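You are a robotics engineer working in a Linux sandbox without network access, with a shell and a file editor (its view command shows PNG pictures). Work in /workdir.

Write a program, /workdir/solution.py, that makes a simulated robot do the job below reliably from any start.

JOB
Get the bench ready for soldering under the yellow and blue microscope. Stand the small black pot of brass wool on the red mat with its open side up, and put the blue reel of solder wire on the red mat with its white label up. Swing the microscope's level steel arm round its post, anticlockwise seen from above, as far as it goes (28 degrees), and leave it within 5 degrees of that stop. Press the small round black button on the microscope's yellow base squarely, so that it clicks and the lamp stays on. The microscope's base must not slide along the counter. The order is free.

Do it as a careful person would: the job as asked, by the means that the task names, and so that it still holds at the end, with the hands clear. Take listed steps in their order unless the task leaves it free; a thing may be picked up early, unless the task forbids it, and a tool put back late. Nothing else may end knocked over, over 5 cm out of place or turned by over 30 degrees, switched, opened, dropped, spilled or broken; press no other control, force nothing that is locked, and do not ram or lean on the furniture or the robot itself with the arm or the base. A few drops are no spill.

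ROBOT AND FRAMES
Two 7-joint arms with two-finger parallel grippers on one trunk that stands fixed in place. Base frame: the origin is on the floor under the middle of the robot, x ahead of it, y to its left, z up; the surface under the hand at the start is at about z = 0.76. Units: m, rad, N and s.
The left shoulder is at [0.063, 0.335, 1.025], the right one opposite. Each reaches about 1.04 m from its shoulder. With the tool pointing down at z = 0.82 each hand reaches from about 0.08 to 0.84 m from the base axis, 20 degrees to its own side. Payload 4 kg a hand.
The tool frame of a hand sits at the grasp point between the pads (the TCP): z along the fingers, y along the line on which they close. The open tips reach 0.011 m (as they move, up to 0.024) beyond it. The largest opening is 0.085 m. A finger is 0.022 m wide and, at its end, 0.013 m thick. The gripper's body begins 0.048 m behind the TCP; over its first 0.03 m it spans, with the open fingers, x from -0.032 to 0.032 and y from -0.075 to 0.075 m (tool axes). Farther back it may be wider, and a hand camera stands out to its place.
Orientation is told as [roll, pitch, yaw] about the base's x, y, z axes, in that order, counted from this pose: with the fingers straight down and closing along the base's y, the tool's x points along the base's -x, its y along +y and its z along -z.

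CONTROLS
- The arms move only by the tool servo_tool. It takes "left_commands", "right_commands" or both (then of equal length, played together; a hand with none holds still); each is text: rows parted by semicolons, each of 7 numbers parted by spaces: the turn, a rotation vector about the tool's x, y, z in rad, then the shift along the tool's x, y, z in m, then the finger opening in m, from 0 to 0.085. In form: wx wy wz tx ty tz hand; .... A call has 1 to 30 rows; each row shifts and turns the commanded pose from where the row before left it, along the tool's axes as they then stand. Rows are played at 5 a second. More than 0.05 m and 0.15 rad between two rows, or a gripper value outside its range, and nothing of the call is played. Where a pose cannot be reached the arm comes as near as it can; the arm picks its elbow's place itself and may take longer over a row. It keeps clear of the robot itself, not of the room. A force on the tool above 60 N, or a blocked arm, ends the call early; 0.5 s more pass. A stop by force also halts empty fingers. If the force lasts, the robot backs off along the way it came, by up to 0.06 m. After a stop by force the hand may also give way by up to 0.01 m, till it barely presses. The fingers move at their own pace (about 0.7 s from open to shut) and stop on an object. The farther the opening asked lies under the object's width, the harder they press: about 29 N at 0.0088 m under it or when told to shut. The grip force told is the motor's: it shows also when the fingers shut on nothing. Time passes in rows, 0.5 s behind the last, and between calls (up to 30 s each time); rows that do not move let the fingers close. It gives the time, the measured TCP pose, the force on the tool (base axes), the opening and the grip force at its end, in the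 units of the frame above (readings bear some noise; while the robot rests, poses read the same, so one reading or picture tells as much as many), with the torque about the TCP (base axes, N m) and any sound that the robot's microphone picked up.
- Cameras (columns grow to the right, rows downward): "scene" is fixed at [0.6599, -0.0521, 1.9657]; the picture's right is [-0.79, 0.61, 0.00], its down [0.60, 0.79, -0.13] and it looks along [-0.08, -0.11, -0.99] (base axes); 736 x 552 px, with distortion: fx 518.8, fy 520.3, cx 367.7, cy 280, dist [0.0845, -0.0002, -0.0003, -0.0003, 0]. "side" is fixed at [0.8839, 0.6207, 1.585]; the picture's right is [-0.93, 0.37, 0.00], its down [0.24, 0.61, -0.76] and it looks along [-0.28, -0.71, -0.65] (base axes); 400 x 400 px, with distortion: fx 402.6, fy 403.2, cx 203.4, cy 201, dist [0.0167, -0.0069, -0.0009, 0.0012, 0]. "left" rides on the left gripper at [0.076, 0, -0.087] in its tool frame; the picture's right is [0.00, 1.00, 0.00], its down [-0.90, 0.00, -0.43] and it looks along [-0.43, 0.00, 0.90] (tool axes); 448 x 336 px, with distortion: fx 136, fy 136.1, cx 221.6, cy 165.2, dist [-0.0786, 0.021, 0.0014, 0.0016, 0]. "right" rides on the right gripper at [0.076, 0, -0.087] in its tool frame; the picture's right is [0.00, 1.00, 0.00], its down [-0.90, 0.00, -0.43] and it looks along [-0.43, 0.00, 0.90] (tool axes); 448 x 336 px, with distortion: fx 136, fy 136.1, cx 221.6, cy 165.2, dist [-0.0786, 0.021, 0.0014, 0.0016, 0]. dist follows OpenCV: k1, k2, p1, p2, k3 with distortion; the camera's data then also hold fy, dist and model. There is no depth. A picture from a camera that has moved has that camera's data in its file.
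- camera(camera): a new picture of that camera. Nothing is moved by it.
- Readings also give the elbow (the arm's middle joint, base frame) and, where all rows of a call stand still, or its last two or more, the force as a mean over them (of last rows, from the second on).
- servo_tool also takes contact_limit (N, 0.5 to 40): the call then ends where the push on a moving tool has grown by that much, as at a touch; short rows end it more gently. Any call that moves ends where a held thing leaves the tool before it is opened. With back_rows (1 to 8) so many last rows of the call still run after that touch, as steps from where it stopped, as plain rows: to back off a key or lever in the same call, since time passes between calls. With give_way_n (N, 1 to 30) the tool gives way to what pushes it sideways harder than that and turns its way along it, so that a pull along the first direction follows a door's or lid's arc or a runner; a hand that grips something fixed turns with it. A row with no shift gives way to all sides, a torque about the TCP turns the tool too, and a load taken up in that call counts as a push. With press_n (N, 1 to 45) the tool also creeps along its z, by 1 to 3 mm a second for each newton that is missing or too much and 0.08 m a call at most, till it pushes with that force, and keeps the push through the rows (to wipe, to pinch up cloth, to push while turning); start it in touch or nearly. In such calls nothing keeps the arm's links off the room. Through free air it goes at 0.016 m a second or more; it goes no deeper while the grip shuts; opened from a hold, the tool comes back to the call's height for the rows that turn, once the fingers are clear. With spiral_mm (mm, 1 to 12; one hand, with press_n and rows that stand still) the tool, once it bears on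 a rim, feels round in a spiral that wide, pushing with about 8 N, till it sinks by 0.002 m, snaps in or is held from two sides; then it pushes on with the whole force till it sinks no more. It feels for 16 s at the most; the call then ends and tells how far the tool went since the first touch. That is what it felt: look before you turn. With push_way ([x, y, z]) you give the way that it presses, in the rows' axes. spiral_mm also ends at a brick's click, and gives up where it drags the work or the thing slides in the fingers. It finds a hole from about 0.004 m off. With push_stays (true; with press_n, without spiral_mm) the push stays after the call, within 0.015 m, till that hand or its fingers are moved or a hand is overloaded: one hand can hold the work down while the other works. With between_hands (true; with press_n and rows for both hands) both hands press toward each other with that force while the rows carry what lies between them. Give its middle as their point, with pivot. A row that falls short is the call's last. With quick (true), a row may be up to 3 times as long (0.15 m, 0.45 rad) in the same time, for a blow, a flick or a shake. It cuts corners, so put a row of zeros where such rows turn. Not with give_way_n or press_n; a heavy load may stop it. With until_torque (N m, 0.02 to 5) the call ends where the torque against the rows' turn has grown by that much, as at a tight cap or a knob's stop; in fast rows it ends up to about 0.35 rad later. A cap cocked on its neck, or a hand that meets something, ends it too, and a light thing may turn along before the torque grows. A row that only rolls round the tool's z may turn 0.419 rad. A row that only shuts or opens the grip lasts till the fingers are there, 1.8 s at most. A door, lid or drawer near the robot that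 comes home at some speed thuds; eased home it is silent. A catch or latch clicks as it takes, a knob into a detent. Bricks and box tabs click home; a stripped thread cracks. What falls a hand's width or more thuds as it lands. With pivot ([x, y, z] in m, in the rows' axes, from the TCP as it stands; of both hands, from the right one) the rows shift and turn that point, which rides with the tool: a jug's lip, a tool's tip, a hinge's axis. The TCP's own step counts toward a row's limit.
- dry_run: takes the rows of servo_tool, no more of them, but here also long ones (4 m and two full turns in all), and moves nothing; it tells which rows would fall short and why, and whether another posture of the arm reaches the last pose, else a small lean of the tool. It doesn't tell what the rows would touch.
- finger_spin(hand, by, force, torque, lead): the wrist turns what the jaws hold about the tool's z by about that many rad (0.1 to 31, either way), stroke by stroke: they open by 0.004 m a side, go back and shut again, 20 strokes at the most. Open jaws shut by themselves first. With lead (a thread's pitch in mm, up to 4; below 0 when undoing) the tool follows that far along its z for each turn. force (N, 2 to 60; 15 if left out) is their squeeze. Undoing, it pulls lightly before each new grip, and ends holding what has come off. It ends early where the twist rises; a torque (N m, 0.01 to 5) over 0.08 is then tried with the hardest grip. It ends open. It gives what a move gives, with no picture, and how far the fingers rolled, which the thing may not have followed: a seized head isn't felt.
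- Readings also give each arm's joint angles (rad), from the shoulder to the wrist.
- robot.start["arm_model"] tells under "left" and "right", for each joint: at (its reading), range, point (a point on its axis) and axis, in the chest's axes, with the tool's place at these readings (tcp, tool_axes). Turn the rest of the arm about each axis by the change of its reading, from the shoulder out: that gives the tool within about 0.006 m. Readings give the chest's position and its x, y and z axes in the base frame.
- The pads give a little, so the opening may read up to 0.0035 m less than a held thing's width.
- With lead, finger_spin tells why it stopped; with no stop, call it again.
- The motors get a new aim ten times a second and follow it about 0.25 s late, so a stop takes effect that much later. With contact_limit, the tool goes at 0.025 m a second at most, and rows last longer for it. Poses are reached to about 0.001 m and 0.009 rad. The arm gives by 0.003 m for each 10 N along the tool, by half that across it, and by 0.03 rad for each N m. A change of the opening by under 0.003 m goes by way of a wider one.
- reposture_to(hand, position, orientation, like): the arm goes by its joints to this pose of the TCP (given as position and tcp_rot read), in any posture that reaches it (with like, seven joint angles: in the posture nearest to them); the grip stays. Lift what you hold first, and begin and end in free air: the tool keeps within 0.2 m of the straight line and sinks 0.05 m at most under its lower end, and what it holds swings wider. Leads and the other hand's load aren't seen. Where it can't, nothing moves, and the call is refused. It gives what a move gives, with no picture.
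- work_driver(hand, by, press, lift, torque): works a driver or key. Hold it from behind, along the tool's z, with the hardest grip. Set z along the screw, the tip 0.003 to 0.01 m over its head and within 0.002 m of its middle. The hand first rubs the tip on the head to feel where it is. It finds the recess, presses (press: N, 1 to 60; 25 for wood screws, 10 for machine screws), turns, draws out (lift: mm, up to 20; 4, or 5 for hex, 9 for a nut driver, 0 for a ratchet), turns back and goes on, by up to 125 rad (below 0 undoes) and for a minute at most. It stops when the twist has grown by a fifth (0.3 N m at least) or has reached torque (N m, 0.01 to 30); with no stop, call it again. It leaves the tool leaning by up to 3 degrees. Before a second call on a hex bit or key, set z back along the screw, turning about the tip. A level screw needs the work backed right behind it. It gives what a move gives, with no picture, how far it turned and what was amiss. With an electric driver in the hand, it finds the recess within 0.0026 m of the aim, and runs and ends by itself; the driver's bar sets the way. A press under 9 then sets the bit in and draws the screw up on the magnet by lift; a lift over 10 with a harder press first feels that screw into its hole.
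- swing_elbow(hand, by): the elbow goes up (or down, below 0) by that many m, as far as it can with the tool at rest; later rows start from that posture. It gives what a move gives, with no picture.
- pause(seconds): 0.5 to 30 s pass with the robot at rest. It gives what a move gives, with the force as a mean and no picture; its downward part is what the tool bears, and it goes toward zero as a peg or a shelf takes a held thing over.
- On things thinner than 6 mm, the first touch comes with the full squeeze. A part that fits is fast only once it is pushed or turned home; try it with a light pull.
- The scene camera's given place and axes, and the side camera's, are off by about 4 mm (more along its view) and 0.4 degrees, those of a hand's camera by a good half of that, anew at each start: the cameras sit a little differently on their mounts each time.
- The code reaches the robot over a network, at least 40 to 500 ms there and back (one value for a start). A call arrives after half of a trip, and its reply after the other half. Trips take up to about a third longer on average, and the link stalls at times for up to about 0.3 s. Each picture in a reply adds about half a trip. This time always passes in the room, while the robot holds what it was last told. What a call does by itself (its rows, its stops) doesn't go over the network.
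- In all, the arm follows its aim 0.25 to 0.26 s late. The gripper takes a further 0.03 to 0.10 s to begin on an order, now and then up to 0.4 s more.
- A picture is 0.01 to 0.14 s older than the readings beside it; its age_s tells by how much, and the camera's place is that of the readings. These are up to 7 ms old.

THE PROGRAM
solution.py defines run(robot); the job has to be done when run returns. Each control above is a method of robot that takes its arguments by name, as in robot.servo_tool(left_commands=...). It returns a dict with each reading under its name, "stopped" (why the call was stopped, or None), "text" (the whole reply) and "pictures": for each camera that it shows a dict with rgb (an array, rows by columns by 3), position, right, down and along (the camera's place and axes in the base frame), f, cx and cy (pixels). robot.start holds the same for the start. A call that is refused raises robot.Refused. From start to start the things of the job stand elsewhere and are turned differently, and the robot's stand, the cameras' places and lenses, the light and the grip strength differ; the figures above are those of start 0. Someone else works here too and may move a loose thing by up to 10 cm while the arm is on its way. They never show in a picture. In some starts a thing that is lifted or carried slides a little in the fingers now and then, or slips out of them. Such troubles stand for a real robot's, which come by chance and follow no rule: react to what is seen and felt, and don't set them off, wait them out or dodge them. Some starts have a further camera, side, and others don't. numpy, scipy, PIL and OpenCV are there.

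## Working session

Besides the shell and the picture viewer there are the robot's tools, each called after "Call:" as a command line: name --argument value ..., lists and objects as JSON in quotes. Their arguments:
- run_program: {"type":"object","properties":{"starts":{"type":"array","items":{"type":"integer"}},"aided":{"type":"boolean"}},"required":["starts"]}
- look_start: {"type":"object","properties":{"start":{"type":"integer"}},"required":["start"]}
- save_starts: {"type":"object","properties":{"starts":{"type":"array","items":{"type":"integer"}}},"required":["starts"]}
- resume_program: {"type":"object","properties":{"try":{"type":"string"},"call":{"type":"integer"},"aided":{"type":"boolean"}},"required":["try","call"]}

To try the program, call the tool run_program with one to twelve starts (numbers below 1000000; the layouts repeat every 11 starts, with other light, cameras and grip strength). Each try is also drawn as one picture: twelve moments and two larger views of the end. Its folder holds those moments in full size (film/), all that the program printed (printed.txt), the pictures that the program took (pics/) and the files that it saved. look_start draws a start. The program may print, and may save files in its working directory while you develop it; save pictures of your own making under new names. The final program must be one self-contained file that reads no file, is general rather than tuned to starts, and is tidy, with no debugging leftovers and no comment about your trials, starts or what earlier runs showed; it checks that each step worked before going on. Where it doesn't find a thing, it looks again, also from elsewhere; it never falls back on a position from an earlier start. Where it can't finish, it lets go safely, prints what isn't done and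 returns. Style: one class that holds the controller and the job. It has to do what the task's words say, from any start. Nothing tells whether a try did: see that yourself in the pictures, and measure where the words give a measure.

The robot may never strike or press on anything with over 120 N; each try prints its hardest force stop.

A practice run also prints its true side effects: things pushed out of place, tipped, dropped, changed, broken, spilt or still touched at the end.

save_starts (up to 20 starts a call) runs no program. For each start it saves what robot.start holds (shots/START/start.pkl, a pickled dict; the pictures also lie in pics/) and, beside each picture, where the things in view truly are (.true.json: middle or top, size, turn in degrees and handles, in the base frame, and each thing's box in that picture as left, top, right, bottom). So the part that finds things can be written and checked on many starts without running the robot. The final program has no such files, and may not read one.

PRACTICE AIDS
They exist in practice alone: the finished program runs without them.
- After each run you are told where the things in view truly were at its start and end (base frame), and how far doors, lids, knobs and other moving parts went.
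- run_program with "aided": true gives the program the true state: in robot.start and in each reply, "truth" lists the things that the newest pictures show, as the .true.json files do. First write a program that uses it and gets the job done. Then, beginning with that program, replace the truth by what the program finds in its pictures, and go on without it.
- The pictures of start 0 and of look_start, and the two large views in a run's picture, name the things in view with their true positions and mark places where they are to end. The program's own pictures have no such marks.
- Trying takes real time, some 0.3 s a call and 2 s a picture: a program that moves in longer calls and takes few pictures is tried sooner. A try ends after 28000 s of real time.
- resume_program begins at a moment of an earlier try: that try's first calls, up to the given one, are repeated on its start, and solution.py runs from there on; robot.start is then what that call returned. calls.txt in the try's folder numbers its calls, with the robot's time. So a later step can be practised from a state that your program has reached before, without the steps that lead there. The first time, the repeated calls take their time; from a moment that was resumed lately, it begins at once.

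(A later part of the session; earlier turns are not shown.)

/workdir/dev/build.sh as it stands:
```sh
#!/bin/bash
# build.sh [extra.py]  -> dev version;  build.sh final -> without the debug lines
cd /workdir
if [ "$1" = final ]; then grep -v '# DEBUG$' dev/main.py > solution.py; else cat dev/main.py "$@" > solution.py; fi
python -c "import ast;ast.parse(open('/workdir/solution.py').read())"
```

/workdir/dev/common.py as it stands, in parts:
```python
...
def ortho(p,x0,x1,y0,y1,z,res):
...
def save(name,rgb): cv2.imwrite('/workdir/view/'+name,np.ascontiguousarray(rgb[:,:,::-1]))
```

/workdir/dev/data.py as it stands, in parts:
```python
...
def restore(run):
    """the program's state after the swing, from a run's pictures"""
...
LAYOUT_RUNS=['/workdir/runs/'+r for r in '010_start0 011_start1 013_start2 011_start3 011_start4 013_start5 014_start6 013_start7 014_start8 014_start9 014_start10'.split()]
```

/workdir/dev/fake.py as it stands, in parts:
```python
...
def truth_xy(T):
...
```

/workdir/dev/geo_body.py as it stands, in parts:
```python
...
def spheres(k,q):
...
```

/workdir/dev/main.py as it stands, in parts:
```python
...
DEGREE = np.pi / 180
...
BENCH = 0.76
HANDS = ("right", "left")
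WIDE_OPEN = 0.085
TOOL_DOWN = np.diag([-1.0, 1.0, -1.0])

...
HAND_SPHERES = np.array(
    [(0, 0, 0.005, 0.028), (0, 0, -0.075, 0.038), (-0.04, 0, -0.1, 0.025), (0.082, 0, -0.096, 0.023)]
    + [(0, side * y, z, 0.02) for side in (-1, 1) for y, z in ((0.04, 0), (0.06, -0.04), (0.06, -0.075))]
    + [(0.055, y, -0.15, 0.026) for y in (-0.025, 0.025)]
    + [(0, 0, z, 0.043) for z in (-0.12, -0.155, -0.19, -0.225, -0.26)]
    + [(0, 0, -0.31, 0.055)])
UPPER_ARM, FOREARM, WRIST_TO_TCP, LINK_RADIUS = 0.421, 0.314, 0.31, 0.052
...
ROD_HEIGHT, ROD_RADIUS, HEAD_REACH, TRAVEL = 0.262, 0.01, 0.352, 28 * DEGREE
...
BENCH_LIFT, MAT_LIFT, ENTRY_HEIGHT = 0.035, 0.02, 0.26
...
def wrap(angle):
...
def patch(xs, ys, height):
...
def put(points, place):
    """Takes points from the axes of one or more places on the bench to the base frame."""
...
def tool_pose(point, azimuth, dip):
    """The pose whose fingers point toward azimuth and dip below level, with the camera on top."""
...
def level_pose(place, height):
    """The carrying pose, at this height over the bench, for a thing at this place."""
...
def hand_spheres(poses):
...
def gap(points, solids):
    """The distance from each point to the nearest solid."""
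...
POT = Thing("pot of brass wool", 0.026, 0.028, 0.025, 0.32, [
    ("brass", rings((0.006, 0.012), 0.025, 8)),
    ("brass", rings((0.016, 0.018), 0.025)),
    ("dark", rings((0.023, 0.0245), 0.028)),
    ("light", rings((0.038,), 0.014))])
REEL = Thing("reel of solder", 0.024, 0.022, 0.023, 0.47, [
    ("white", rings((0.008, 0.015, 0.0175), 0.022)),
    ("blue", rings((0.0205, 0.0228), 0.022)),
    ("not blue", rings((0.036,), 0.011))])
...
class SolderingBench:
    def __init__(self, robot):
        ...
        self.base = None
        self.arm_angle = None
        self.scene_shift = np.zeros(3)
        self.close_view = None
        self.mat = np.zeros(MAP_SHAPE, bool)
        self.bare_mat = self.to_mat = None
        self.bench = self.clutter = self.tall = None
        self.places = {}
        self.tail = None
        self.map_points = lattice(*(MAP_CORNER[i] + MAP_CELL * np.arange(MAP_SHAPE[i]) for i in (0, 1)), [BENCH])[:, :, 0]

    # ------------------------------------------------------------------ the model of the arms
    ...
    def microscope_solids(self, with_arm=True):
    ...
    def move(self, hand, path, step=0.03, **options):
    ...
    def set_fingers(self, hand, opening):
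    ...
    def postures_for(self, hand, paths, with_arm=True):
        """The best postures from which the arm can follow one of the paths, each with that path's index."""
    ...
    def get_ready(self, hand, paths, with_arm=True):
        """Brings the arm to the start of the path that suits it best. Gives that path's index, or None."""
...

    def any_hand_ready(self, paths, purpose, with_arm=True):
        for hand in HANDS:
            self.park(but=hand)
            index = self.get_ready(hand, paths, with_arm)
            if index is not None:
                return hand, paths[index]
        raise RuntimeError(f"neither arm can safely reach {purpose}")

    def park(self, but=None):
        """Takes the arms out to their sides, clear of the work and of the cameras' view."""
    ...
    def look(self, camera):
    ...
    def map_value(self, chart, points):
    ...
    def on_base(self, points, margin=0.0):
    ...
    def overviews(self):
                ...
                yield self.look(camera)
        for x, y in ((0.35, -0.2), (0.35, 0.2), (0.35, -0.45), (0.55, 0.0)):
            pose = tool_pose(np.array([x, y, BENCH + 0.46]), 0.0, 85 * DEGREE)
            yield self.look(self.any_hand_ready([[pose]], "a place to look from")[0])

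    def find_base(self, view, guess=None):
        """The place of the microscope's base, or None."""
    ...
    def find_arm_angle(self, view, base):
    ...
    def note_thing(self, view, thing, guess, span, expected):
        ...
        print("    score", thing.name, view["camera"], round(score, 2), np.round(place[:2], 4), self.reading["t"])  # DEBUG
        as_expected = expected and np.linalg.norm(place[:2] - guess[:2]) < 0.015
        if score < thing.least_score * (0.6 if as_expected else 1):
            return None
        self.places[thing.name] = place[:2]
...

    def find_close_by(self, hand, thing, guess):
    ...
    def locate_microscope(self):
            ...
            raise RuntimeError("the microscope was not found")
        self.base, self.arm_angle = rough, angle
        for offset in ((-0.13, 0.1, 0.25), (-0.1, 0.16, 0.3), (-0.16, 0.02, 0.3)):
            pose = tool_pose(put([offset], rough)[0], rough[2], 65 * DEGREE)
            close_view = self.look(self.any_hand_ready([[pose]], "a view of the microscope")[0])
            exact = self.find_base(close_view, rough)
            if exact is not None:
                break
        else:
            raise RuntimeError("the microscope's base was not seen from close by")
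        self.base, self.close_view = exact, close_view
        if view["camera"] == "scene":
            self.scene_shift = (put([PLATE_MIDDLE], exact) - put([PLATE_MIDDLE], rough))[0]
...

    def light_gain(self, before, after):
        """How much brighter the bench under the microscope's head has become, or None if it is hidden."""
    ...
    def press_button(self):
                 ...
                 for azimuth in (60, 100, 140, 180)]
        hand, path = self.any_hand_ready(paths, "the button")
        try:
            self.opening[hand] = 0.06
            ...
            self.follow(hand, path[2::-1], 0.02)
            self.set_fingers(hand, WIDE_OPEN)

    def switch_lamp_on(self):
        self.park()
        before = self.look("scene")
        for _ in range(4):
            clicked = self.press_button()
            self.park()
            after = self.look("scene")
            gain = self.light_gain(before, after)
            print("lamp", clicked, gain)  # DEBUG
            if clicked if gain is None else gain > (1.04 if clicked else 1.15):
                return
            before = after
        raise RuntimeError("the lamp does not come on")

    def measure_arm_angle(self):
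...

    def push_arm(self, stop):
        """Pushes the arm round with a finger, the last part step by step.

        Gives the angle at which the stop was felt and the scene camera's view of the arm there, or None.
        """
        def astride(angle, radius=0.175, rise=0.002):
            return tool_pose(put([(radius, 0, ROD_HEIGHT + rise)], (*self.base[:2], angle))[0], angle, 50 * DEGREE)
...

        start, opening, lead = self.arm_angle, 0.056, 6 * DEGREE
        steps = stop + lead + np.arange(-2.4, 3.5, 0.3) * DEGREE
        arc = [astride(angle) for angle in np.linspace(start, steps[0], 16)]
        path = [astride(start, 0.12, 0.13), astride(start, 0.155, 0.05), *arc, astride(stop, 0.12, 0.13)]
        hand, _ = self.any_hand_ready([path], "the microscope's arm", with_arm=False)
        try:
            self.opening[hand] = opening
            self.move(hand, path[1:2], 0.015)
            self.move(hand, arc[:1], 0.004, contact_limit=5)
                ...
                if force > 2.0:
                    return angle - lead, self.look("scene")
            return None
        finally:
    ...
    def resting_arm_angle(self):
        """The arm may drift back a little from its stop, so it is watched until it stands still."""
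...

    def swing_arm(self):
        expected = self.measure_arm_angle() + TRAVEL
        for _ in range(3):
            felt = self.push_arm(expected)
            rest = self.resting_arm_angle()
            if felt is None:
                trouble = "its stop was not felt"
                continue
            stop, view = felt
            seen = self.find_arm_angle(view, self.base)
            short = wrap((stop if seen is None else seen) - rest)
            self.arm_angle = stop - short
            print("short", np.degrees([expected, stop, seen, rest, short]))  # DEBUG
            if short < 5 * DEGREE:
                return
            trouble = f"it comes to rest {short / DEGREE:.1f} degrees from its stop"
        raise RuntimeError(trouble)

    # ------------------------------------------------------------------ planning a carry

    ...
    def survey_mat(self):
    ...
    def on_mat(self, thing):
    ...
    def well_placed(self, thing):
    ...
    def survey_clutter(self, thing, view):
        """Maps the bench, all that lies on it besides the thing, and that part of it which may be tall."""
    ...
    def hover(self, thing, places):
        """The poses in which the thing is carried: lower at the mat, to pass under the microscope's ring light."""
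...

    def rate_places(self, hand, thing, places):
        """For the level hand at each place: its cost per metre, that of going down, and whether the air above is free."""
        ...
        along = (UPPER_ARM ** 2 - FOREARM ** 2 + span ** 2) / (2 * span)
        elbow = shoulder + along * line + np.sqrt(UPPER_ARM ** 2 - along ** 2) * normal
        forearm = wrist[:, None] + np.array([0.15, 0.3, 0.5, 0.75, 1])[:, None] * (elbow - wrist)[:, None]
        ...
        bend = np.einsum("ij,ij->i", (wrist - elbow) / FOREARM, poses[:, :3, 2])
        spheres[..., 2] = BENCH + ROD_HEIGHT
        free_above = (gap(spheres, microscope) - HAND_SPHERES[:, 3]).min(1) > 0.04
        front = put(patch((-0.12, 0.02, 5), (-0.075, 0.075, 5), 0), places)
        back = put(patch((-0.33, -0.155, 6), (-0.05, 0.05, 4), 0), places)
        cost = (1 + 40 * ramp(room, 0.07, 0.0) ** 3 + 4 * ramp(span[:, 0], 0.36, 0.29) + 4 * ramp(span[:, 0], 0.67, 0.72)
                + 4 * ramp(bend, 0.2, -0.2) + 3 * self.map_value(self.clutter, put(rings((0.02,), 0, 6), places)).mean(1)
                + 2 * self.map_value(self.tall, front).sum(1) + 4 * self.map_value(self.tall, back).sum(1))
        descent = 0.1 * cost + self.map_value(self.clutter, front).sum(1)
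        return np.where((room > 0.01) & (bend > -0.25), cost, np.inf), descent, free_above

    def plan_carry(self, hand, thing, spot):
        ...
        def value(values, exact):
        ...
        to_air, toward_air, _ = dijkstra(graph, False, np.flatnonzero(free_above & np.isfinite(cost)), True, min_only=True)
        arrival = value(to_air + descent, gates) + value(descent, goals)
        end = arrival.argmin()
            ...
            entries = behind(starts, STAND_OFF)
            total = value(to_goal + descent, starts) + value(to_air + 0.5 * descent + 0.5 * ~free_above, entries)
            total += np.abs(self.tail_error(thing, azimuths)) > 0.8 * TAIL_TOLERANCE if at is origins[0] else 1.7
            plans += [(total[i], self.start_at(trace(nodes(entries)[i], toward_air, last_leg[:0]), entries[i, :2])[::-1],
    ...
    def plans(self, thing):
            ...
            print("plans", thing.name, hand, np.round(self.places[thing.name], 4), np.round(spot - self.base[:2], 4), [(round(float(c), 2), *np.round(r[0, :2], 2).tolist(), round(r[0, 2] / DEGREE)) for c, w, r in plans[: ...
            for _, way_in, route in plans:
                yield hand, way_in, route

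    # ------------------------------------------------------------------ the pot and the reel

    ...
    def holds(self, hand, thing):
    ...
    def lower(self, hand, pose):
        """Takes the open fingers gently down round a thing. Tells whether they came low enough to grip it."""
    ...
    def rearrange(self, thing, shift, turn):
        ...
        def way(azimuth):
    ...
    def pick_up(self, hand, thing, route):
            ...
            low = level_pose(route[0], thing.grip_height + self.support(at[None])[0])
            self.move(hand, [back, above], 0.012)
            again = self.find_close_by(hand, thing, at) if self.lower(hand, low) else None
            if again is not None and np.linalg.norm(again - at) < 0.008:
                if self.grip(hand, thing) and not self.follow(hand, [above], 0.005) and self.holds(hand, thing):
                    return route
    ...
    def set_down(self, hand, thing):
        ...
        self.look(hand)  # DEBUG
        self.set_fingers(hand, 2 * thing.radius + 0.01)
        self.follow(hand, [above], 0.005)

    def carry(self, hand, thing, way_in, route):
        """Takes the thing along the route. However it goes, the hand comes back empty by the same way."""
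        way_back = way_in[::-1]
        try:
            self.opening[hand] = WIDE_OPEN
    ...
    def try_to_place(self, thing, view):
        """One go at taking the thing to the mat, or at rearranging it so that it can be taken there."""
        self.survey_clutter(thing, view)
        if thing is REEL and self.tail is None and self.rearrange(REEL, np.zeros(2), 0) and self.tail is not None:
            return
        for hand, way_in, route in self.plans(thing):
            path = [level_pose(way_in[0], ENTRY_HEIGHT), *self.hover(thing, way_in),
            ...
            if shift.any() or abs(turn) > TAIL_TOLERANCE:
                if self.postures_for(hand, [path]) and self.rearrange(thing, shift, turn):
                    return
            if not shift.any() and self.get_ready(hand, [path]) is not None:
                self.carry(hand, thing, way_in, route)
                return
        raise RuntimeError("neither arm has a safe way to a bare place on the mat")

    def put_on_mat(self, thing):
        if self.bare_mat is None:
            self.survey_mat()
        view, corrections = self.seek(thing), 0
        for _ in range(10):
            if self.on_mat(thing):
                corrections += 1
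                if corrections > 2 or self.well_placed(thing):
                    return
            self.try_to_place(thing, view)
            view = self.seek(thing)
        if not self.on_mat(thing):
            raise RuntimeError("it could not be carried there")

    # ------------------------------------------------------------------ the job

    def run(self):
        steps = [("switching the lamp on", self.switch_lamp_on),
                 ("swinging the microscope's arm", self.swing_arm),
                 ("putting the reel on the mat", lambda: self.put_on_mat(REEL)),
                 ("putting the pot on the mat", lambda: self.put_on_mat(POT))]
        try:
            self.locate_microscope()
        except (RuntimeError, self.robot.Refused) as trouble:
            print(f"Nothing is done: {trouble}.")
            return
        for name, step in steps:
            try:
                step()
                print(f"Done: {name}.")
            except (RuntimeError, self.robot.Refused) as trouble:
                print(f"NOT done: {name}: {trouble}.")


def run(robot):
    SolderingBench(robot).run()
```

```bash
cd /workdir/dev; python - <<'EOF'
s=open('main.py').read()
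def rep(a,b):
    global s
    assert s.count(a)==1,(s.count(a),a)
    s=s.replace(a,b)
rep('''        self.arm_angle = None
        self.scene_shift = np.zeros(3)
        self.close_view = None
''','''        self.arm_angle = self.stop_angle = self.rest_angle = None
        self.scene_shift = np.zeros(3)
        self.close_view = self.lit_view = None
''')
rep('''        self.places = {}
''','''        self.places = {}
        self.failed_grips = []
        self.corrections = {POT.name: 2, REEL.name: 2}
''')
rep('''        for x, y in ((0.35, -0.2), (0.35, 0.2), (0.35, -0.45), (0.55, 0.0)):
            pose = tool_pose(np.array([x, y, BENCH + 0.46]), 0.0, 85 * DEGREE)
            yield self.look(self.any_hand_ready([[pose]], "a place to look from")[0])
''','''        poses = [tool_pose(np.array([0.35, y, BENCH + 0.4]), 0.0, 85 * DEGREE) for y in (-0.2, 0.2, -0.45)]
        if self.base is not None:
            poses[:0] = [tool_pose(put([offset], self.base)[0], self.base[2] + azimuth * DEGREE, 55 * DEGREE)
                         for offset, azimuth in (((-0.08, 0.2, 0.2), 0), ((0.2, -0.02, 0.2), 70))]
        for pose in poses:
            hand, _ = self.any_hand_ready([[pose]])
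            if hand:
                yield self.look(hand)
''')
rep('''    def any_hand_ready(self, paths, purpose, with_arm=True):
        for hand in HANDS:
            self.park(but=hand)
            index = self.get_ready(hand, paths, with_arm)
            if index is not None:
                return hand, paths[index]
        raise RuntimeError(f"neither arm can safely reach {purpose}")
''','''    def any_hand_ready(self, paths, with_arm=True):
        """Gets one hand ready for one of the paths. Gives that hand and the path's index, or None for both."""
        for hand in HANDS:
            self.park(but=hand)
            index = self.get_ready(hand, paths, with_arm)
            if index is not None:
                return hand, index
        return None, None
''')
rep('''        self.base, self.arm_angle = rough, angle
''','''        self.base, self.arm_angle, self.stop_angle = rough, angle, angle + TRAVEL
''')
rep('''            pose = tool_pose(put([offset], rough)[0], rough[2], 65 * DEGREE)
            close_view = self.look(self.any_hand_ready([[pose]], "a view of the microscope")[0])
            exact = self.find_base(close_view, rough)
            if exact is not None:
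                break
        else:
            raise RuntimeError("the microscope's base was not seen from close by")
        self.base, self.close_view = exact, close_view
''','''            hand, _ = self.any_hand_ready([[tool_pose(put([offset], rough)[0], rough[2], 65 * DEGREE)]])
            if hand:
                self.close_view = self.look(hand)
                exact = self.find_base(self.close_view, rough)
                if exact is not None:
                    break
        else:
            raise RuntimeError("the microscope's base was not seen from close by")
        self.base = exact
''')
rep('''        hand, path = self.any_hand_ready(paths, "the button")
''','''        hand, index = self.any_hand_ready(paths)
        if not hand:
            raise RuntimeError("neither arm can safely reach the button")
        path = paths[index]
''')
rep('''        before = self.look("scene")
        for _ in range(4):
''','''        before = self.look("scene")
        self.lit_view and print("lamp still", self.light_gain(self.lit_view, before))  # DEBUG
        if self.lit_view and (self.light_gain(self.lit_view, before) or 1) > 0.92:
            return
        for _ in range(4):
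''')
rep('''gain > (1.04 if clicked else 1.15):
                return
''','''gain > (1.04 if clicked else 1.15):
                self.lit_view = after
                return
''')
rep('''    def push_arm(self, stop):
        """Pushes the arm round with a finger, the last part step by step.

        Gives the angle at which the stop was felt and the scene camera's view of the arm there, or None.
        """
''','''    def push_arm(self):
        """Pushes the arm round with a finger, the last part step by step. Gives the angle of its stop, if felt."""
''')
rep('''        start, opening, lead = self.arm_angle, 0.056, 6 * DEGREE
''','''        start, stop, lead = self.arm_angle, self.stop_angle, 6 * DEGREE
''')
rep('''        hand, _ = self.any_hand_ready([path], "the microscope's arm", with_arm=False)
        try:
            self.opening[hand] = opening
''','''        hand, _ = self.any_hand_ready([path], with_arm=False)
        if not hand:
            raise RuntimeError("neither arm can safely reach it")
        try:
            self.opening[hand] = 0.056
''')
rep('''                    return angle - lead, self.look("scene")
''','''                    seen = self.find_arm_angle(self.look("scene"), self.base)
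                    return angle - lead if seen is None else seen
''')
a=s.index('    def swing_arm(self'); b=s.index('    # ------------------------------------------------------------------ planning a carry')
s=s[:a]+'''    def swing_arm(self):
        angle = self.measure_arm_angle()
        self.rest_angle and print("arm still", np.degrees([angle, self.rest_angle]))  # DEBUG
        if self.rest_angle is not None and wrap(self.rest_angle - angle) < 0.3 * DEGREE:
            return
        for _ in range(3):
            stop = self.push_arm()
            angle = self.resting_arm_angle()
            self.lit_view = self.lit_view and self.look("scene")
            print("short", np.degrees([self.stop_angle, stop or 0, angle, (stop or 0) - angle]))  # DEBUG
            if stop is not None and wrap(stop - angle) < 5 * DEGREE:
                self.rest_angle = angle
                return
        raise RuntimeError("its stop was not felt" if stop is None else "it does not stay near its stop")

'''+s[b:]
rep('''        spheres[..., 2] = BENCH + ROD_HEIGHT
        free_above = (gap(spheres, microscope) - HAND_SPHERES[:, 3]).min(1) > 0.04
''','''        spheres[..., 2] = BENCH + ROD_HEIGHT
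        headroom = gap(spheres, microscope) - HAND_SPHERES[:, 3]
        cramped = (headroom[:, 0] < 0.05) * sum(self.on_base(places, margin) for margin in (0.05, 0.07))
''')
rep('''                + 2 * self.map_value(self.tall, front).sum(1) + 4 * self.map_value(self.tall, back).sum(1))
        descent = 0.1 * cost + self.map_value(self.clutter, front).sum(1)
        return np.where((room > 0.01) & (bend > -0.25), cost, np.inf), descent, free_above
''','''                + 2 * self.map_value(self.tall, front).sum(1) + 4 * self.map_value(self.tall, back).sum(1) + cramped)
        descent = 0.1 * cost + self.map_value(self.clutter, front).sum(1) + self.finger_on_base(thing, places, 0.004)
        return np.where((room > 0.01) & (bend > -0.25), cost, np.inf), descent, headroom.min(1) > 0.04
''')
rep('''    def rate_places(self, hand, thing, places):''','''    def finger_on_base(self, thing, places, play):
        """Whether a finger would come down on the microscope's base when opened this far beyond the thing."""
        reach = thing.radius + play + FINGER_THICKNESS
        return self.on_base(put(patch((-0.03, 0.012, 2), (-reach, reach, 2), 0), places)).any(-1)

    def rate_places(self, hand, thing, places):''')
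rep('''WIDE_OPEN = 0.085
''','''WIDE_OPEN, FINGER_THICKNESS = 0.085, 0.013
''')
rep('''            for _, way_in, route in plans:
                yield hand, way_in, route
''','''            for _, way_in, route in plans:
                if not any((np.abs(route[0] - grip) < (0.01, 0.01, 0.2)).all() for grip in self.failed_grips):
                    yield hand, way_in, route
''')
rep('''        for hand in HANDS:
            self.park(but=hand)
            index = self.get_ready(hand, [way(azimuth) for azimuth in azimuths])
            if index is not None:
                break
        else:
            return False
''','''        hand, index = self.any_hand_ready([way(azimuth) for azimuth in azimuths])
        if not hand:
            return False
''')
rep('''            self.move(hand, [back, above], 0.012)
            again = self.find_close_by(hand, thing, at) if self.lower(hand, low) else None
            if again is not None and np.linalg.norm(again - at) < 0.008:
''','''            self.opening[hand] = 2 * (thing.radius + (0.004 if self.finger_on_base(thing, route[0], 0.025) else 0.016))
            self.move(hand, [back, above], 0.012)
            if not self.lower(hand, low):
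                self.failed_grips.append(route[0])
                self.move(hand, [above, back], 0.008)
                return None
            again = self.find_close_by(hand, thing, at)
            if again is not None and np.linalg.norm(again - at) < 0.008:
''')
rep('''                self.set_fingers(hand, WIDE_OPEN)
            print("  no grip", self.reading["stopped"])  # DEBUG
            self.move(hand, [above, back], 0.008)
        return None
''','''                self.set_fingers(hand, 2 * thing.radius + 0.01)
            print("  no grip", self.reading["stopped"])  # DEBUG
            self.move(hand, [above], 0.008)
            self.opening[hand] = WIDE_OPEN
            self.move(hand, [back], 0.008)
        return None
''')
a=s.index('    def put_on_mat(self'); b=s.index('def run(robot)')
s=s[:a]+'''    def put_on_mat(self, thing):
        if self.bare_mat is None:
            self.survey_mat()
        for _ in range(8):
            view = self.seek(thing)
            if self.on_mat(thing):
                self.corrections[thing.name] -= 1
                if self.corrections[thing.name] < 0 or self.well_placed(thing):
                    break
            if not self.try_to_place(thing, view):
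                break
        if not self.on_mat(thing):
            raise RuntimeError("no safe way to carry it there has worked")
        self.corrections[thing.name] = 0

    # ------------------------------------------------------------------ the job

    def attempt(self, step, *arguments):
        """Gives what kept the step from being done, or None."""
        try:
            step(*arguments)
        except (RuntimeError, self.robot.Refused) as trouble:
            print("trouble", trouble)  # DEBUG
            return str(trouble)
        return None

    def run(self):
        trouble = self.attempt(self.locate_microscope)
        if trouble:
            print(f"Nothing is done: {trouble}.")
            return
        microscope = [("switching the lamp on", self.switch_lamp_on), ("swinging the microscope's arm", self.swing_arm)]
        things = [(f"putting the {thing.name} on the mat", self.put_on_mat, thing) for thing in (REEL, POT)]
        # Each step comes up twice: the second time it is checked, and made good if it no longer holds.
        troubles = {name: self.attempt(*step) for name, *step in microscope + things + things + microscope}
        troubles["taking the hands clear"] = self.attempt(self.park)
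        for name, trouble in troubles.items():
            print(f"NOT done: {name}: {trouble}." if trouble else f"Done: {name}.")


'''+s[b:]
rep('''        """One go at taking the thing to the mat, or at rearranging it so that it can be taken there."""
        self.survey_clutter(thing, view)
        if thing is REEL and self.tail is None and self.rearrange(REEL, np.zeros(2), 0) and self.tail is not None:
            return
''','''        """One go at taking the thing to the mat, or at rearranging it for that. Tells whether there was a way."""
        self.survey_clutter(thing, view)
        if thing is REEL and self.tail is None and self.rearrange(REEL, np.zeros(2), 0) and self.tail is not None:
            return True
''')
rep('''self.rearrange(thing, shift, turn):
                    return
''','''self.rearrange(thing, shift, turn):
                    return True
''')
rep('''                self.carry(hand, thing, way_in, route)
                return
        raise RuntimeError("neither arm has a safe way to a bare place on the mat")
''','''                self.carry(hand, thing, way_in, route)
                return True
        return False
''')
rep('''        as_expected = expected and np.linalg.norm(place[:2] - guess[:2]) < 0.015
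        if score < thing.least_score * (0.6 if as_expected else 1):
''','''        surprise = np.linalg.norm(place[:2] - guess[:2]) if expected else np.inf
        if score < thing.least_score * np.interp(surprise, (0.015, 0.06), (0.6, 1)):
''')
open('main.py','w').write(s)
EOF
./build.sh; cat > t_routes.py <<'EOF'
from t_feas2 import *
ims=[]
for run in (['/workdir/runs/015_start22']+LAYOUT_RUNS[1:])[:8]+LAYOUT_RUNS[8:]:
    b,T,view,p,F=restore(run); park(b,'left'); park(b,'right'); x0,x1=0.15,b.base[0]+0.36; y0,y1=b.base[1]-0.2,b.base[1]+0.42; res=0.0022
    p['position']=p['position']+b.scene_shift; im=ortho(p,x0,x0+0.86,y0,y1,0.765,res).copy()
    with contextlib.redirect_stdout(io.StringIO()):
        b.places=truth_xy(T)
        for t,col in ((REEL,(0,0,255)),(POT,(255,0,255))):
            b.survey_clutter(t,view)
            for hand,w,r in b.plans(t):
                path = [level_pose(w[0], ENTRY_HEIGHT), *b.hover(t, w), level_pose(r[0], t.grip_height), *b.hover(t, r), level_pose(r[-1], t.grip_height)]
                if b.postures_for(hand,[path]): break
            for q in r: cv2.circle(im,(int((y1-q[1])/res),int((x0+0.86-q[0])/res)),int(t.radius/res),col,1)
            b.places[t.name]=r[-1,:2]
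            room=(gap(hand_spheres(b.hover(t,r)),b.microscope_solids())-HAND_SPHERES[:,3]).min(1)
            print(run[-8:],t.name[:3],hand,np.round([np.interp(x,np.maximum.accumulate(r[:,0]-b.base[0]),r[:,1]-b.base[1]) for x in (-0.04,0.03,0.08,0.13)],3),np.round(room.min(),3),file=sys.stderr)
    ims.append(im)
save('a.png',mosaic(ims,4))
EOF
python t_routes.py
```

```text
_start22 ree right [0.238 0.21  0.21  0.21 ] 0.02
_start22 pot right [0.169 0.206 0.209 0.211] 0.015
1_start1 ree right [0.166 0.181 0.181 0.181] 0.012
1_start1 pot right [0.166 0.202 0.204 0.206] 0.018
3_start2 ree right [0.281 0.237 0.212 0.21 ] 0.02
3_start2 pot right [0.161 0.202 0.204 0.205] 0.013
1_start3 ree right [0.178 0.203 0.204 0.199] 0.014
1_start3 pot right [0.166 0.199 0.201 0.202] 0.021
1_start4 ree right [0.177 0.199 0.201 0.201] 0.02
1_start4 pot right [0.164 0.203 0.204 0.206] 0.019
3_start5 ree right [0.17  0.187 0.206 0.195] 0.013
3_start5 pot right [0.163 0.189 0.208 0.213] 0.019
4_start6 ree right [0.165 0.204 0.205 0.205] 0.012
4_start6 pot right [0.168 0.201 0.203 0.205] 0.019
3_start7 ree right [0.191 0.202 0.203 0.203] 0.014
3_start7 pot right [0.188 0.211 0.212 0.212] 0.016
4_start8 ree right [0.164 0.2   0.202 0.202] 0.013
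4_start8 pot right [0.164 0.201 0.202 0.204] 0.018
4_start9 ree right [0.264 0.218 0.203 0.203] 0.013
4_start9 pot right [0.16  0.204 0.207 0.207] 0.011
_start10 ree right [0.271 0.223 0.21  0.21 ] 0.02
_start10 pot right [0.165 0.208 0.209 0.211] 0.008
```

```bash
cd /workdir/dev; cat > t_room.py <<'EOF'
from t_feas2 import *
for run in [LAYOUT_RUNS[i] for i in (1,6,9,10)]:
    b,T,view,p,F=restore(run); park(b,'left'); park(b,'right')
    with contextlib.redirect_stdout(io.StringIO()):
        b.places=truth_xy(T)
        for t in (REEL,POT):
            b.survey_clutter(t,view)
            for hand,w,r in b.plans(t):
                path = [level_pose(w[0], ENTRY_HEIGHT), *b.hover(t, w), level_pose(r[0], t.grip_height), *b.hover(t, r), level_pose(r[-1], t.grip_height)]
                if b.postures_for(hand,[path]): break
            b.places[t.name]=r[-1,:2]
            G=np.array([gap(hand_spheres(b.hover(t,r)),[s])-HAND_SPHERES[:,3] for s in b.microscope_solids()])
            print(run[-8:],t.name[:3],file=sys.stderr)
            for i in range(0,len(r),2):
                if G[:,i].min()<0.026:
                    s,k=np.unravel_index(G[:,i].argmin(),G[:,i].shape); print('    ',np.round(r[i,:2]-b.base[:2],3),round(r[i,2]/DEGREE),round(G[:,i].min(),3),'solid',s,HAND_SPHERES[k],file=sys.stderr)
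EOF
python t_room.py
```

```text
1_start1 ree
     [0.251 0.231] 20 0.02 solid 5 [ 0.    -0.06  -0.075  0.02 ]
     [0.274 0.24 ] 20 0.019 solid 5 [ 0.055 -0.025 -0.15   0.026]
     [0.287 0.244] 20 0.013 solid 5 [ 0.055 -0.025 -0.15   0.026]
     [0.289 0.245] 20 0.012 solid 5 [ 0.055 -0.025 -0.15   0.026]
1_start1 pot
     [0.212 0.242] 25 0.023 solid 5 [ 0.    -0.06  -0.075  0.02 ]
     [0.225 0.248] 25 0.018 solid 5 [ 0.    -0.06  -0.075  0.02 ]
     [0.227 0.249] 25 0.018 solid 5 [ 0.    -0.06  -0.075  0.02 ]
4_start6 ree
     [0.243 0.225] 20 0.021 solid 5 [ 0.    -0.06  -0.075  0.02 ]
     [0.265 0.236] 20 0.02 solid 5 [ 0.    -0.06  -0.075  0.02 ]
     [0.283 0.243] 20 0.015 solid 5 [ 0.055 -0.025 -0.15   0.026]
     [0.29  0.245] 20 0.012 solid 5 [ 0.055 -0.025 -0.15   0.026]
4_start6 pot
     [0.21  0.241] 25 0.024 solid 5 [ 0.    -0.06  -0.075  0.02 ]
     [0.222 0.246] 25 0.019 solid 5 [ 0.    -0.06  -0.075  0.02 ]
     [0.225 0.247] 25 0.019 solid 5 [ 0.    -0.06  -0.075  0.02 ]
4_start9 ree
     [0.233 0.225] 20 0.022 solid 5 [ 0.    -0.06  -0.075  0.02 ]
     [0.261 0.235] 20 0.02 solid 5 [ 0.    -0.06  -0.075  0.02 ]
     [0.281 0.242] 20 0.016 solid 5 [ 0.055 -0.025 -0.15   0.026]
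     [0.287 0.245] 20 0.013 solid 5 [ 0.055 -0.025 -0.15   0.026]
4_start9 pot
     [0.177 0.228] 15 0.025 solid 4 [ 0.082  0.    -0.096  0.023]
     [0.2   0.239] 15 0.022 solid 5 [ 0.    -0.06  -0.075  0.02 ]
     [0.218 0.245] 15 0.014 solid 5 [ 0.082  0.    -0.096  0.023]
     [0.225 0.247] 15 0.011 solid 5 [ 0.082  0.    -0.096  0.023]
_start10 ree
     [0.251 0.23 ] 25 0.022 solid 5 [ 0.    -0.06  -0.075  0.02 ]
     [0.273 0.239] 25 0.02 solid 5 [ 0.    -0.06  -0.075  0.02 ]
     [0.286 0.245] 25 0.02 solid 5 [ 0.    -0.06  -0.075  0.02 ]
     [0.288 0.246] 25 0.02 solid 5 [ 0.    -0.06  -0.075  0.02 ]
_start10 pot
     [0.159 0.222] 15 0.026 solid 4 [ 0.082  0.    -0.096  0.023]
     [0.21  0.245] 15 0.014 solid 5 [ 0.082  0.    -0.096  0.023]
     [0.224 0.249] 15 0.009 solid 5 [ 0.082  0.    -0.096  0.023]
     [0.226 0.25 ] 15 0.008 solid 5 [ 0.082  0.    -0.096  0.023]
```

View /workdir/view/a.png

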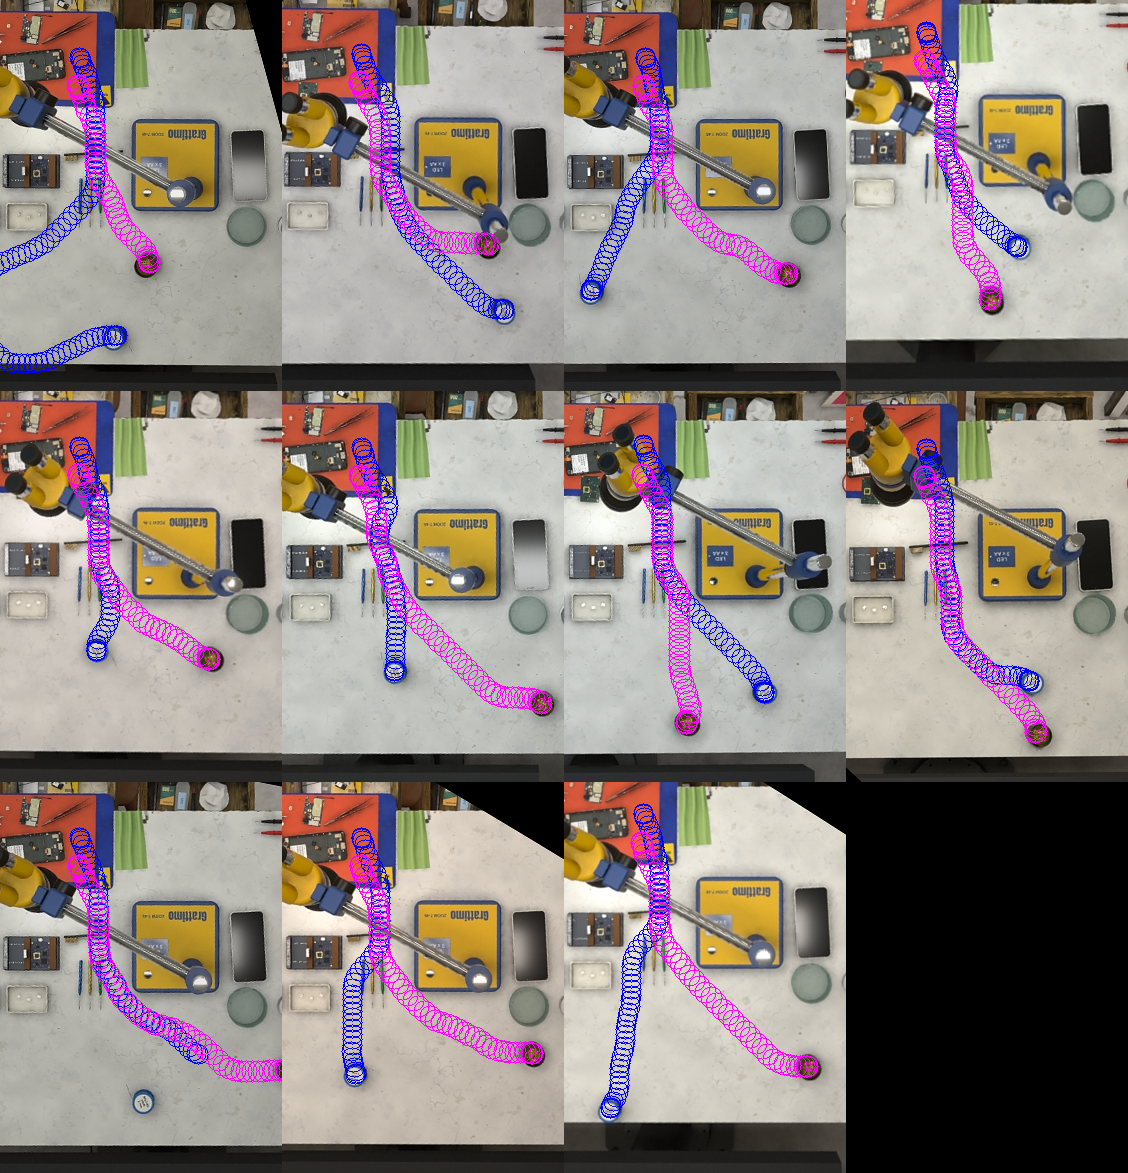

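```bash
cd /workdir/dev; python - <<'EOF'
s=open('main.py').read()
def rep(a,b):
    global s
    assert s.count(a)==1,(s.count(a),a)
    s=s.replace(a,b)
rep('''np.sqrt(UPPER_ARM ** 2 - along ** 2) * normal''','''np.sqrt(np.maximum(UPPER_ARM ** 2 - along ** 2, 0)) * normal''')
rep('''        descent = 0.1 * cost + self.map_value(self.clutter, front).sum(1) + self.finger_on_base(thing, places, 0.004)
        return np.where((room > 0.01) & (bend > -0.25), cost, np.inf), descent, headroom.min(1) > 0.04
''','''        cost[(room < 0.009) | (bend < -0.25) | (span[:, 0] > 0.725)] = np.inf
        descent = 0.1 * cost + self.map_value(self.clutter, front).sum(1) + self.finger_on_base(thing, places, 0.004)
        return cost, descent, headroom.min(1) > 0.04
''')
rep('''value(to_air + descent, gates) + value(descent, goals)''','''value(to_air + descent, gates) + self.rate_places(hand, thing, goals)[1]''')
rep('''            total = value(to_goal + descent, starts) + value(to_air + 0.5 * descent + 0.5 * ~free_above, entries)
''','''            total = value(to_goal, starts) + self.rate_places(hand, thing, starts)[1]
            total += value(to_air + 0.5 * descent + 0.5 * ~free_above, entries)
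''')
open('main.py','w').write(s)
EOF
./build.sh; python t_room.py 2>&1 | grep -v "0.02[0-9]* solid" ; cat > x_drop.py <<'EOF'


class Dropper(SolderingBench):
    schedule = None

    def glide(self, hand, thing, route):
        if self.schedule is None:
            rng = np.random.default_rng(int(1e4 * abs(self.base[1])))
            self.schedule = {t.name: [rng.uniform(-0.06, 0.02), rng.uniform(0.04, 0.1), rng.uniform(0.13, 0.2)] for t in (REEL, POT)}
        todo = self.schedule[thing.name]
        if todo and self.holds(hand, thing) and route[-1, 0] > route[0, 0]:
            i = np.argmax(route[:, 0] - self.base[0] > todo.pop(0))
            if i > 0:
                super().glide(hand, thing, route[:i + 1])
            print("DROP", thing.name, np.round(route[i] - self.base, 3), self.reading["t"])
            self.set_fingers(hand, 2 * thing.radius + 0.002)
            return "dropped"
        return super().glide(hand, thing, route)


def run(robot):
    Dropper(robot).run()
EOF
./build.sh dev/x_drop.py
```

```text
1_start1 ree
     [0.274 0.24 ] 20 0.019 solid 5 [ 0.055 -0.025 -0.15   0.026]
     [0.287 0.244] 20 0.013 solid 5 [ 0.055 -0.025 -0.15   0.026]
     [0.289 0.245] 20 0.012 solid 5 [ 0.055 -0.025 -0.15   0.026]
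1_start1 pot
     [0.225 0.248] 25 0.018 solid 5 [ 0.    -0.06  -0.075  0.02 ]
     [0.227 0.249] 25 0.018 solid 5 [ 0.    -0.06  -0.075  0.02 ]
4_start6 ree
     [0.283 0.243] 20 0.015 solid 5 [ 0.055 -0.025 -0.15   0.026]
     [0.29  0.245] 20 0.012 solid 5 [ 0.055 -0.025 -0.15   0.026]
4_start6 pot
     [0.209 0.243] 15 0.017 solid 5 [ 0.082  0.    -0.096  0.023]
     [0.222 0.247] 15 0.012 solid 5 [ 0.082  0.    -0.096  0.023]
     [0.225 0.247] 15 0.011 solid 5 [ 0.082  0.    -0.096  0.023]
4_start9 ree
4_start9 pot
     [0.218 0.245] 15 0.014 solid 5 [ 0.082  0.    -0.096  0.023]
     [0.225 0.247] 15 0.011 solid 5 [ 0.082  0.    -0.096  0.023]
_start10 ree
_start10 pot
     [0.219 0.247] 20 0.016 solid 5 [ 0.082  0.    -0.096  0.023]
     [0.226 0.25 ] 20 0.014 solid 5 [ 0.082  0.    -0.096  0.023]
```

Call:
run_program --starts '[0,7]' --aided true

```text
start 0: the program ran to its end; ended at 1265 s after 560 calls; force stops 0; side effects: solder reel tipped; picture: runs/017_start0/film.png
truly, at the start (base frame, m): brass wool pot middle [0.432, -0.174, 0.774], turned 128.0 degrees; red silicone mat middle [0.887, 0.064, 0.764], turned 90.0 degrees; solder reel middle [0.261, -0.11, 0.771], turned 28.0 degrees; microscope arm middle [0.724, -0.173, 1.021], turned to 0.0 degrees (shut 0.0, open 28.0); microscope lamp key middle [0.59, -0.175, 0.783], slid to -0.0 (shut 0.0, open 0.002); microscope stand middle [0.65, -0.235, 0.93], turned 90.0 degrees; stock bottle cap middle [0.52, -0.485, 0.894], turned 90.0 degrees; brass wool middle [0.432, -0.174, 0.779], slid to -0.0 (shut 0.0, open 0.011); white parts tray middle [0.535, 0.09, 0.766], turned 90.0 degrees; blue precision screwdriver middle [0.565, -0.025, 0.763], turned 178.0 degrees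; holder's sprung jaw middle [0.635, 0.089, 0.776], slid to 0.0027 (shut 0.0, open 0.036); gold precision screwdriver middle [0.565, -0.047, 0.763], turned -180.0 degrees; navy donor board middle [0.635, 0.061, 0.769], turned 90.0 degrees; green scrap tray middle [0.535, 0.2, 0.766], turned 90.0 degrees; alcohol stock bottle middle [0.52, -0.485, 0.829], turned 90.0 degrees; board holder middle [0.635, 0.08, 0.769], turned 90.0 degrees
truly, at the end (base frame, m): brass wool pot middle [0.905, -0.022, 0.779], turned -110.0 degrees; red silicone mat middle [0.887, 0.064, 0.764], turned 90.0 degrees; solder reel middle [0.826, -0.174, 0.783], turned 92.0 degrees; microscope arm middle [0.674, -0.132, 1.021], turned to 23.7 degrees (shut 0.0, open 28.0); microscope lamp key middle [0.59, -0.175, 0.783], slid to -0.0 (shut 0.0, open 0.002); microscope stand middle [0.65, -0.235, 0.93], turned 90.0 degrees; stock bottle cap middle [0.52, -0.485, 0.894], turned 90.0 degrees
truly, parts that move: microscope arm turns from 0 (shut) to 28 (open) degrees: 0 at the start, 0 to 28 on the way, 23.7 at the end; microscope lamp key slides from 0 (shut) to 2 (open) mm: -0 at the start, -0 to 1.3 on the way, -0 at the end; brass wool slides from 0 (shut) to 11 (open) mm: -0 at the start, -0 to -0 on the way, -0 at the end; holder's sprung jaw slides from 0 (shut) to 36 (open) mm: 2.7 at the start, 2.7 to 2.7 on the way, 2.7 at the end; focus knob turns from 0 (shut) to 300 (open) degrees: -0 at the start, -0 to -0 on the way, -0 at the end; meter dial turns from 0 (shut) to 90 (open) degrees: 0 at the start, 0 to 0 on the way, 0 at the end; microscope head slides from 0 (shut) to 40 (open) mm: -0 at the start, -0 to -0 on the way, -0 at the end; iron heat dial turns from 0 (shut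) to 200 (open) degrees: 0 at the start, 0 to 0 on the way, 0 at the end
  label 160 0.548
  grip 0.0481 28.8
DROP reel of solder [0.104 0.204 0.296] 915.7
  carried dropped 0.0503 [0.7006, -0.0695, 0.8175]
    score reel of solder right 0.84 [ 0.6766 -0.0727] 924.6
    label -140 0.506
  left at [ 0.67661946 -0.07267967]
plans reel of solder right [ 0.6766 -0.0727] [0.2847 0.244 ] [(4.67, 0.37, -0.17, 95), (4.72, 0.37, -0.27, 85), (4.74, 0.37, -0.17, -60)]
    score reel of solder right 0.86 [ 0.6766 -0.0737] 990.2
    label -139 0.563
  seen reel of solder [ 0.67661946 -0.07367967] [ 0.67661946 -0.07267967 -0.17366711]
    score reel of solder right 0.92 [ 0.6748 -0.0733] 996.3
    label -139 0.58
  grip 0.0473 28.7
DROP reel of solder [0.179 0.206 0.346] 1005.8
  carried dropped 0.0506 [0.7754, -0.0687, 0.8125]
    score reel of solder right 0.22 [ 0.7511 -0.0165] 1013.6
  align [0.0014 0.0018 0.    ] 0.73 207 177
  left at None
    score reel of solder scene 0.28 [0.9088 0.2179] 1034.9
    score reel of solder side 0.25 [0.7733 0.059 ] 1034.9
    score reel of solder right 0.21 [ 0.5381 -0.2202] 1048.3
    score reel of solder left 0.21 [ 0.5778 -0.121 ] 1061.7
    score reel of solder right 0.25 [ 0.6463 -0.2021] 1075.4
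trouble it was not found standing the right way up
    score reel of solder scene 0.28 [0.9088 0.2179] 1082.1
plans pot of brass wool right [ 0.7467 -0.0678] [0.2987 0.248 ] [(4.34, 0.37, -0.17, 95), (4.39, 0.37, -0.27, 85), (4.4, 0.37, -0.27, 90)]
    score pot of brass wool right 0.68 [ 0.7493 -0.0655] 1128.6
  seen pot of brass wool [ 0.74929463 -0.0655494 ] [ 0.74667963 -0.06783355 -0.08640065]
    score pot of brass wool right 0.74 [ 0.7477 -0.0657] 1134.7
  grip 0.05 28.8
  carried None 0.05 [0.8944, -0.0259, 0.8054]
  down True [0.8945, -0.0249, 0.7915] [-0.3, 0.2, 0.1]
    score pot of brass wool right 0.59 [ 0.9039 -0.0232] 1166.8
  align [-0.0031 -0.      0.    ] 0.69 348 476
  left at [ 0.90385086 -0.02319249]
    score reel of solder scene 0.28 [0.9089 0.218 ] 1194.2
  merit pot of brass wool 0.009 0.009
lamp still 1.0012888
arm still [61.21130616 61.76714236]
  swing 5.19 1.65
  swing 5.49 3.22
  arm angle 62.193749650643795 1255.0
  arm angle 61.766477389278634 1259.9
  arm angle 61.769426761419254 1264.8
short [66.40148683 66.17543029 61.76942676  4.40600353]
Done: switching the lamp on.
Done: swinging the microscope's arm.
NOT done: putting the reel of solder on the mat: it was not found standing the right way up.
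Done: putting the pot of brass wool on the mat.
Done: taking the hands clear.

start 7: the program ran to its end; ended at 1045 s after 463 calls; force stops 0; side effects: none; picture: runs/017_start7/film.png
truly, at the start (base frame, m): brass wool pot middle [0.258, -0.169, 0.774], turned 109.0 degrees; red silicone mat middle [0.887, 0.164, 0.764], turned 90.0 degrees; solder reel middle [0.365, -0.144, 0.771], turned -60.0 degrees; microscope arm middle [0.723, -0.073, 1.021], turned to 0.0 degrees (shut 0.0, open 28.0); microscope lamp key middle [0.59, -0.075, 0.783], slid to -0.0 (shut 0.0, open 0.002); microscope stand middle [0.65, -0.135, 0.93], turned 90.0 degrees; stock bottle cap middle [0.52, -0.385, 0.894], turned 90.0 degrees; brass wool middle [0.258, -0.169, 0.779], slid to -0.0 (shut 0.0, open 0.011)
truly, at the end (base frame, m): brass wool pot middle [0.826, 0.076, 0.779], turned 147.0 degrees; red silicone mat middle [0.887, 0.164, 0.764], turned 90.0 degrees; solder reel middle [0.897, 0.078, 0.776], turned -150.0 degrees; microscope arm middle [0.674, -0.032, 1.021], turned to 23.7 degrees (shut 0.0, open 28.0); microscope lamp key middle [0.59, -0.075, 0.783], slid to -0.0 (shut 0.0, open 0.002); microscope stand middle [0.65, -0.135, 0.93], turned 90.0 degrees; stock bottle cap middle [0.52, -0.385, 0.894], turned 90.0 degrees
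truly, parts that move: microscope arm turns from 0 (shut) to 28 (open) degrees: 0 at the start, 0 to 28 on the way, 23.7 at the end; microscope lamp key slides from 0 (shut) to 2 (open) mm: -0 at the start, -0 to 1.2 on the way, -0 at the end; brass wool slides from 0 (shut) to 11 (open) mm: -0 at the start, -0 to -0 on the way, -0 at the end; meter dial turns from 0 (shut) to 90 (open) degrees: 0 at the start, 0 to 0 on the way, 0 at the end; focus knob turns from 0 (shut) to 300 (open) degrees: -0 at the start, -0 to -0 on the way, -0 at the end; microscope head slides from 0 (shut) to 40 (open) mm: -0 at the start, -0 to -0 on the way, -0 at the end; holder's sprung jaw slides from 0 (shut) to 36 (open) mm: 2.7 at the start, 2.7 to 2.7 on the way, 2.7 at the end; steel tweezers arm turns from 0 (shut) to 6 (open) degrees: 0 at the start, 0 to 0 on the way, 0 at the end
ss wool right 0.69 [ 0.2588 -0.1705] 722.6
  seen pot of brass wool [ 0.25883862 -0.17052103] [ 0.25428151 -0.17388902  2.09429759]
    score pot of brass wool right 0.78 [ 0.2588 -0.1708] 729.0
  grip 0.0511 37.6
DROP pot of brass wool [-0.057  0.179  1.061] 740.5
  carried dropped 0.0539 [0.5395, -0.0008, 0.8201]
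    score pot of brass wool right 0.49 [0.5412 0.0046] 748.6
  left at [0.54123255 0.00464852]
plans pot of brass wool right [0.5412 0.0046] [0.2275 0.2503] [(2.71, 0.54, 0.0, -25), (2.79, 0.54, 0.0, -20), (2.93, 0.54, 0.0, -15)]
    score pot of brass wool right 0.73 [0.5421 0.0056] 808.6
  seen pot of brass wool [0.54205547 0.00559876] [ 0.54123255  0.00464852 -0.4354665 ]
    score pot of brass wool right 0.8 [0.5419 0.0051] 815.0
  grip 0.0502 37.6
DROP pot of brass wool [0.099 0.204 0.432] 827.0
  carried dropped 0.0537 [0.6905, 0.0288, 0.8212]
    score pot of brass wool right 0.56 [0.6891 0.0347] 834.8
  left at [0.68909399 0.03468407]
plans pot of brass wool right [0.6891 0.0347] [0.2275 0.2503] [(3.38, 0.37, -0.27, -60), (3.4, 0.32, -0.18, -65), (3.4, 0.37, -0.27, -70)]
    score pot of brass wool right 0.63 [0.6895 0.0346] 891.4
  seen pot of brass wool [0.68948468 0.03462462] [ 0.68909399  0.03468407 -0.17366711]
    score pot of brass wool right 0.77 [0.6905 0.0338] 897.9
  grip 0.0499 37.8
DROP pot of brass wool [0.162 0.218 0.431] 909.2
  carried dropped 0.0542 [0.7525, 0.0424, 0.8155]
    score pot of brass wool right 0.55 [0.7539 0.0455] 918.3
  align [-0.0019 -0.0004  0.    ] 0.87 182 205
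  left at [0.75388997 0.04547391]
plans pot of brass wool right [0.7539 0.0455] [0.2255 0.2483] [(3.41, 0.37, -0.27, -60), (3.42, 0.32, -0.18, -65), (3.42, 0.37, -0.27, -70)]
    score pot of brass wool right 0.63 [0.7539 0.0461] 984.1
  seen pot of brass wool [0.75394871 0.04607098] [0.75388997 0.04547391 0.08813227]
    score pot of brass wool right 0.66 [0.7542 0.0475] 990.4
  grip 0.0512 37.6
  carried None 0.0512 [0.8167, 0.0719, 0.8055]
  down True [0.8176, 0.0729, 0.7888] [0.6, 0.8, 1.3]
    score pot of brass wool right 0.43 [0.8236 0.0756] 1019.6
  align [ 0.0013 -0.0006  0.    ] 0.82 243 317
  left at [0.82364255 0.07555663]
  merit pot of brass wool 0.007000000000000003 0.0073492408069544685
lamp still 1.0003139
arm still [61.1607354  61.19185225]
Done: switching the lamp on.
Done: swinging the microscope's arm.
Done: putting the reel of solder on the mat.
Done: putting the pot of brass wool on the mat.
Done: taking the hands clear.
```

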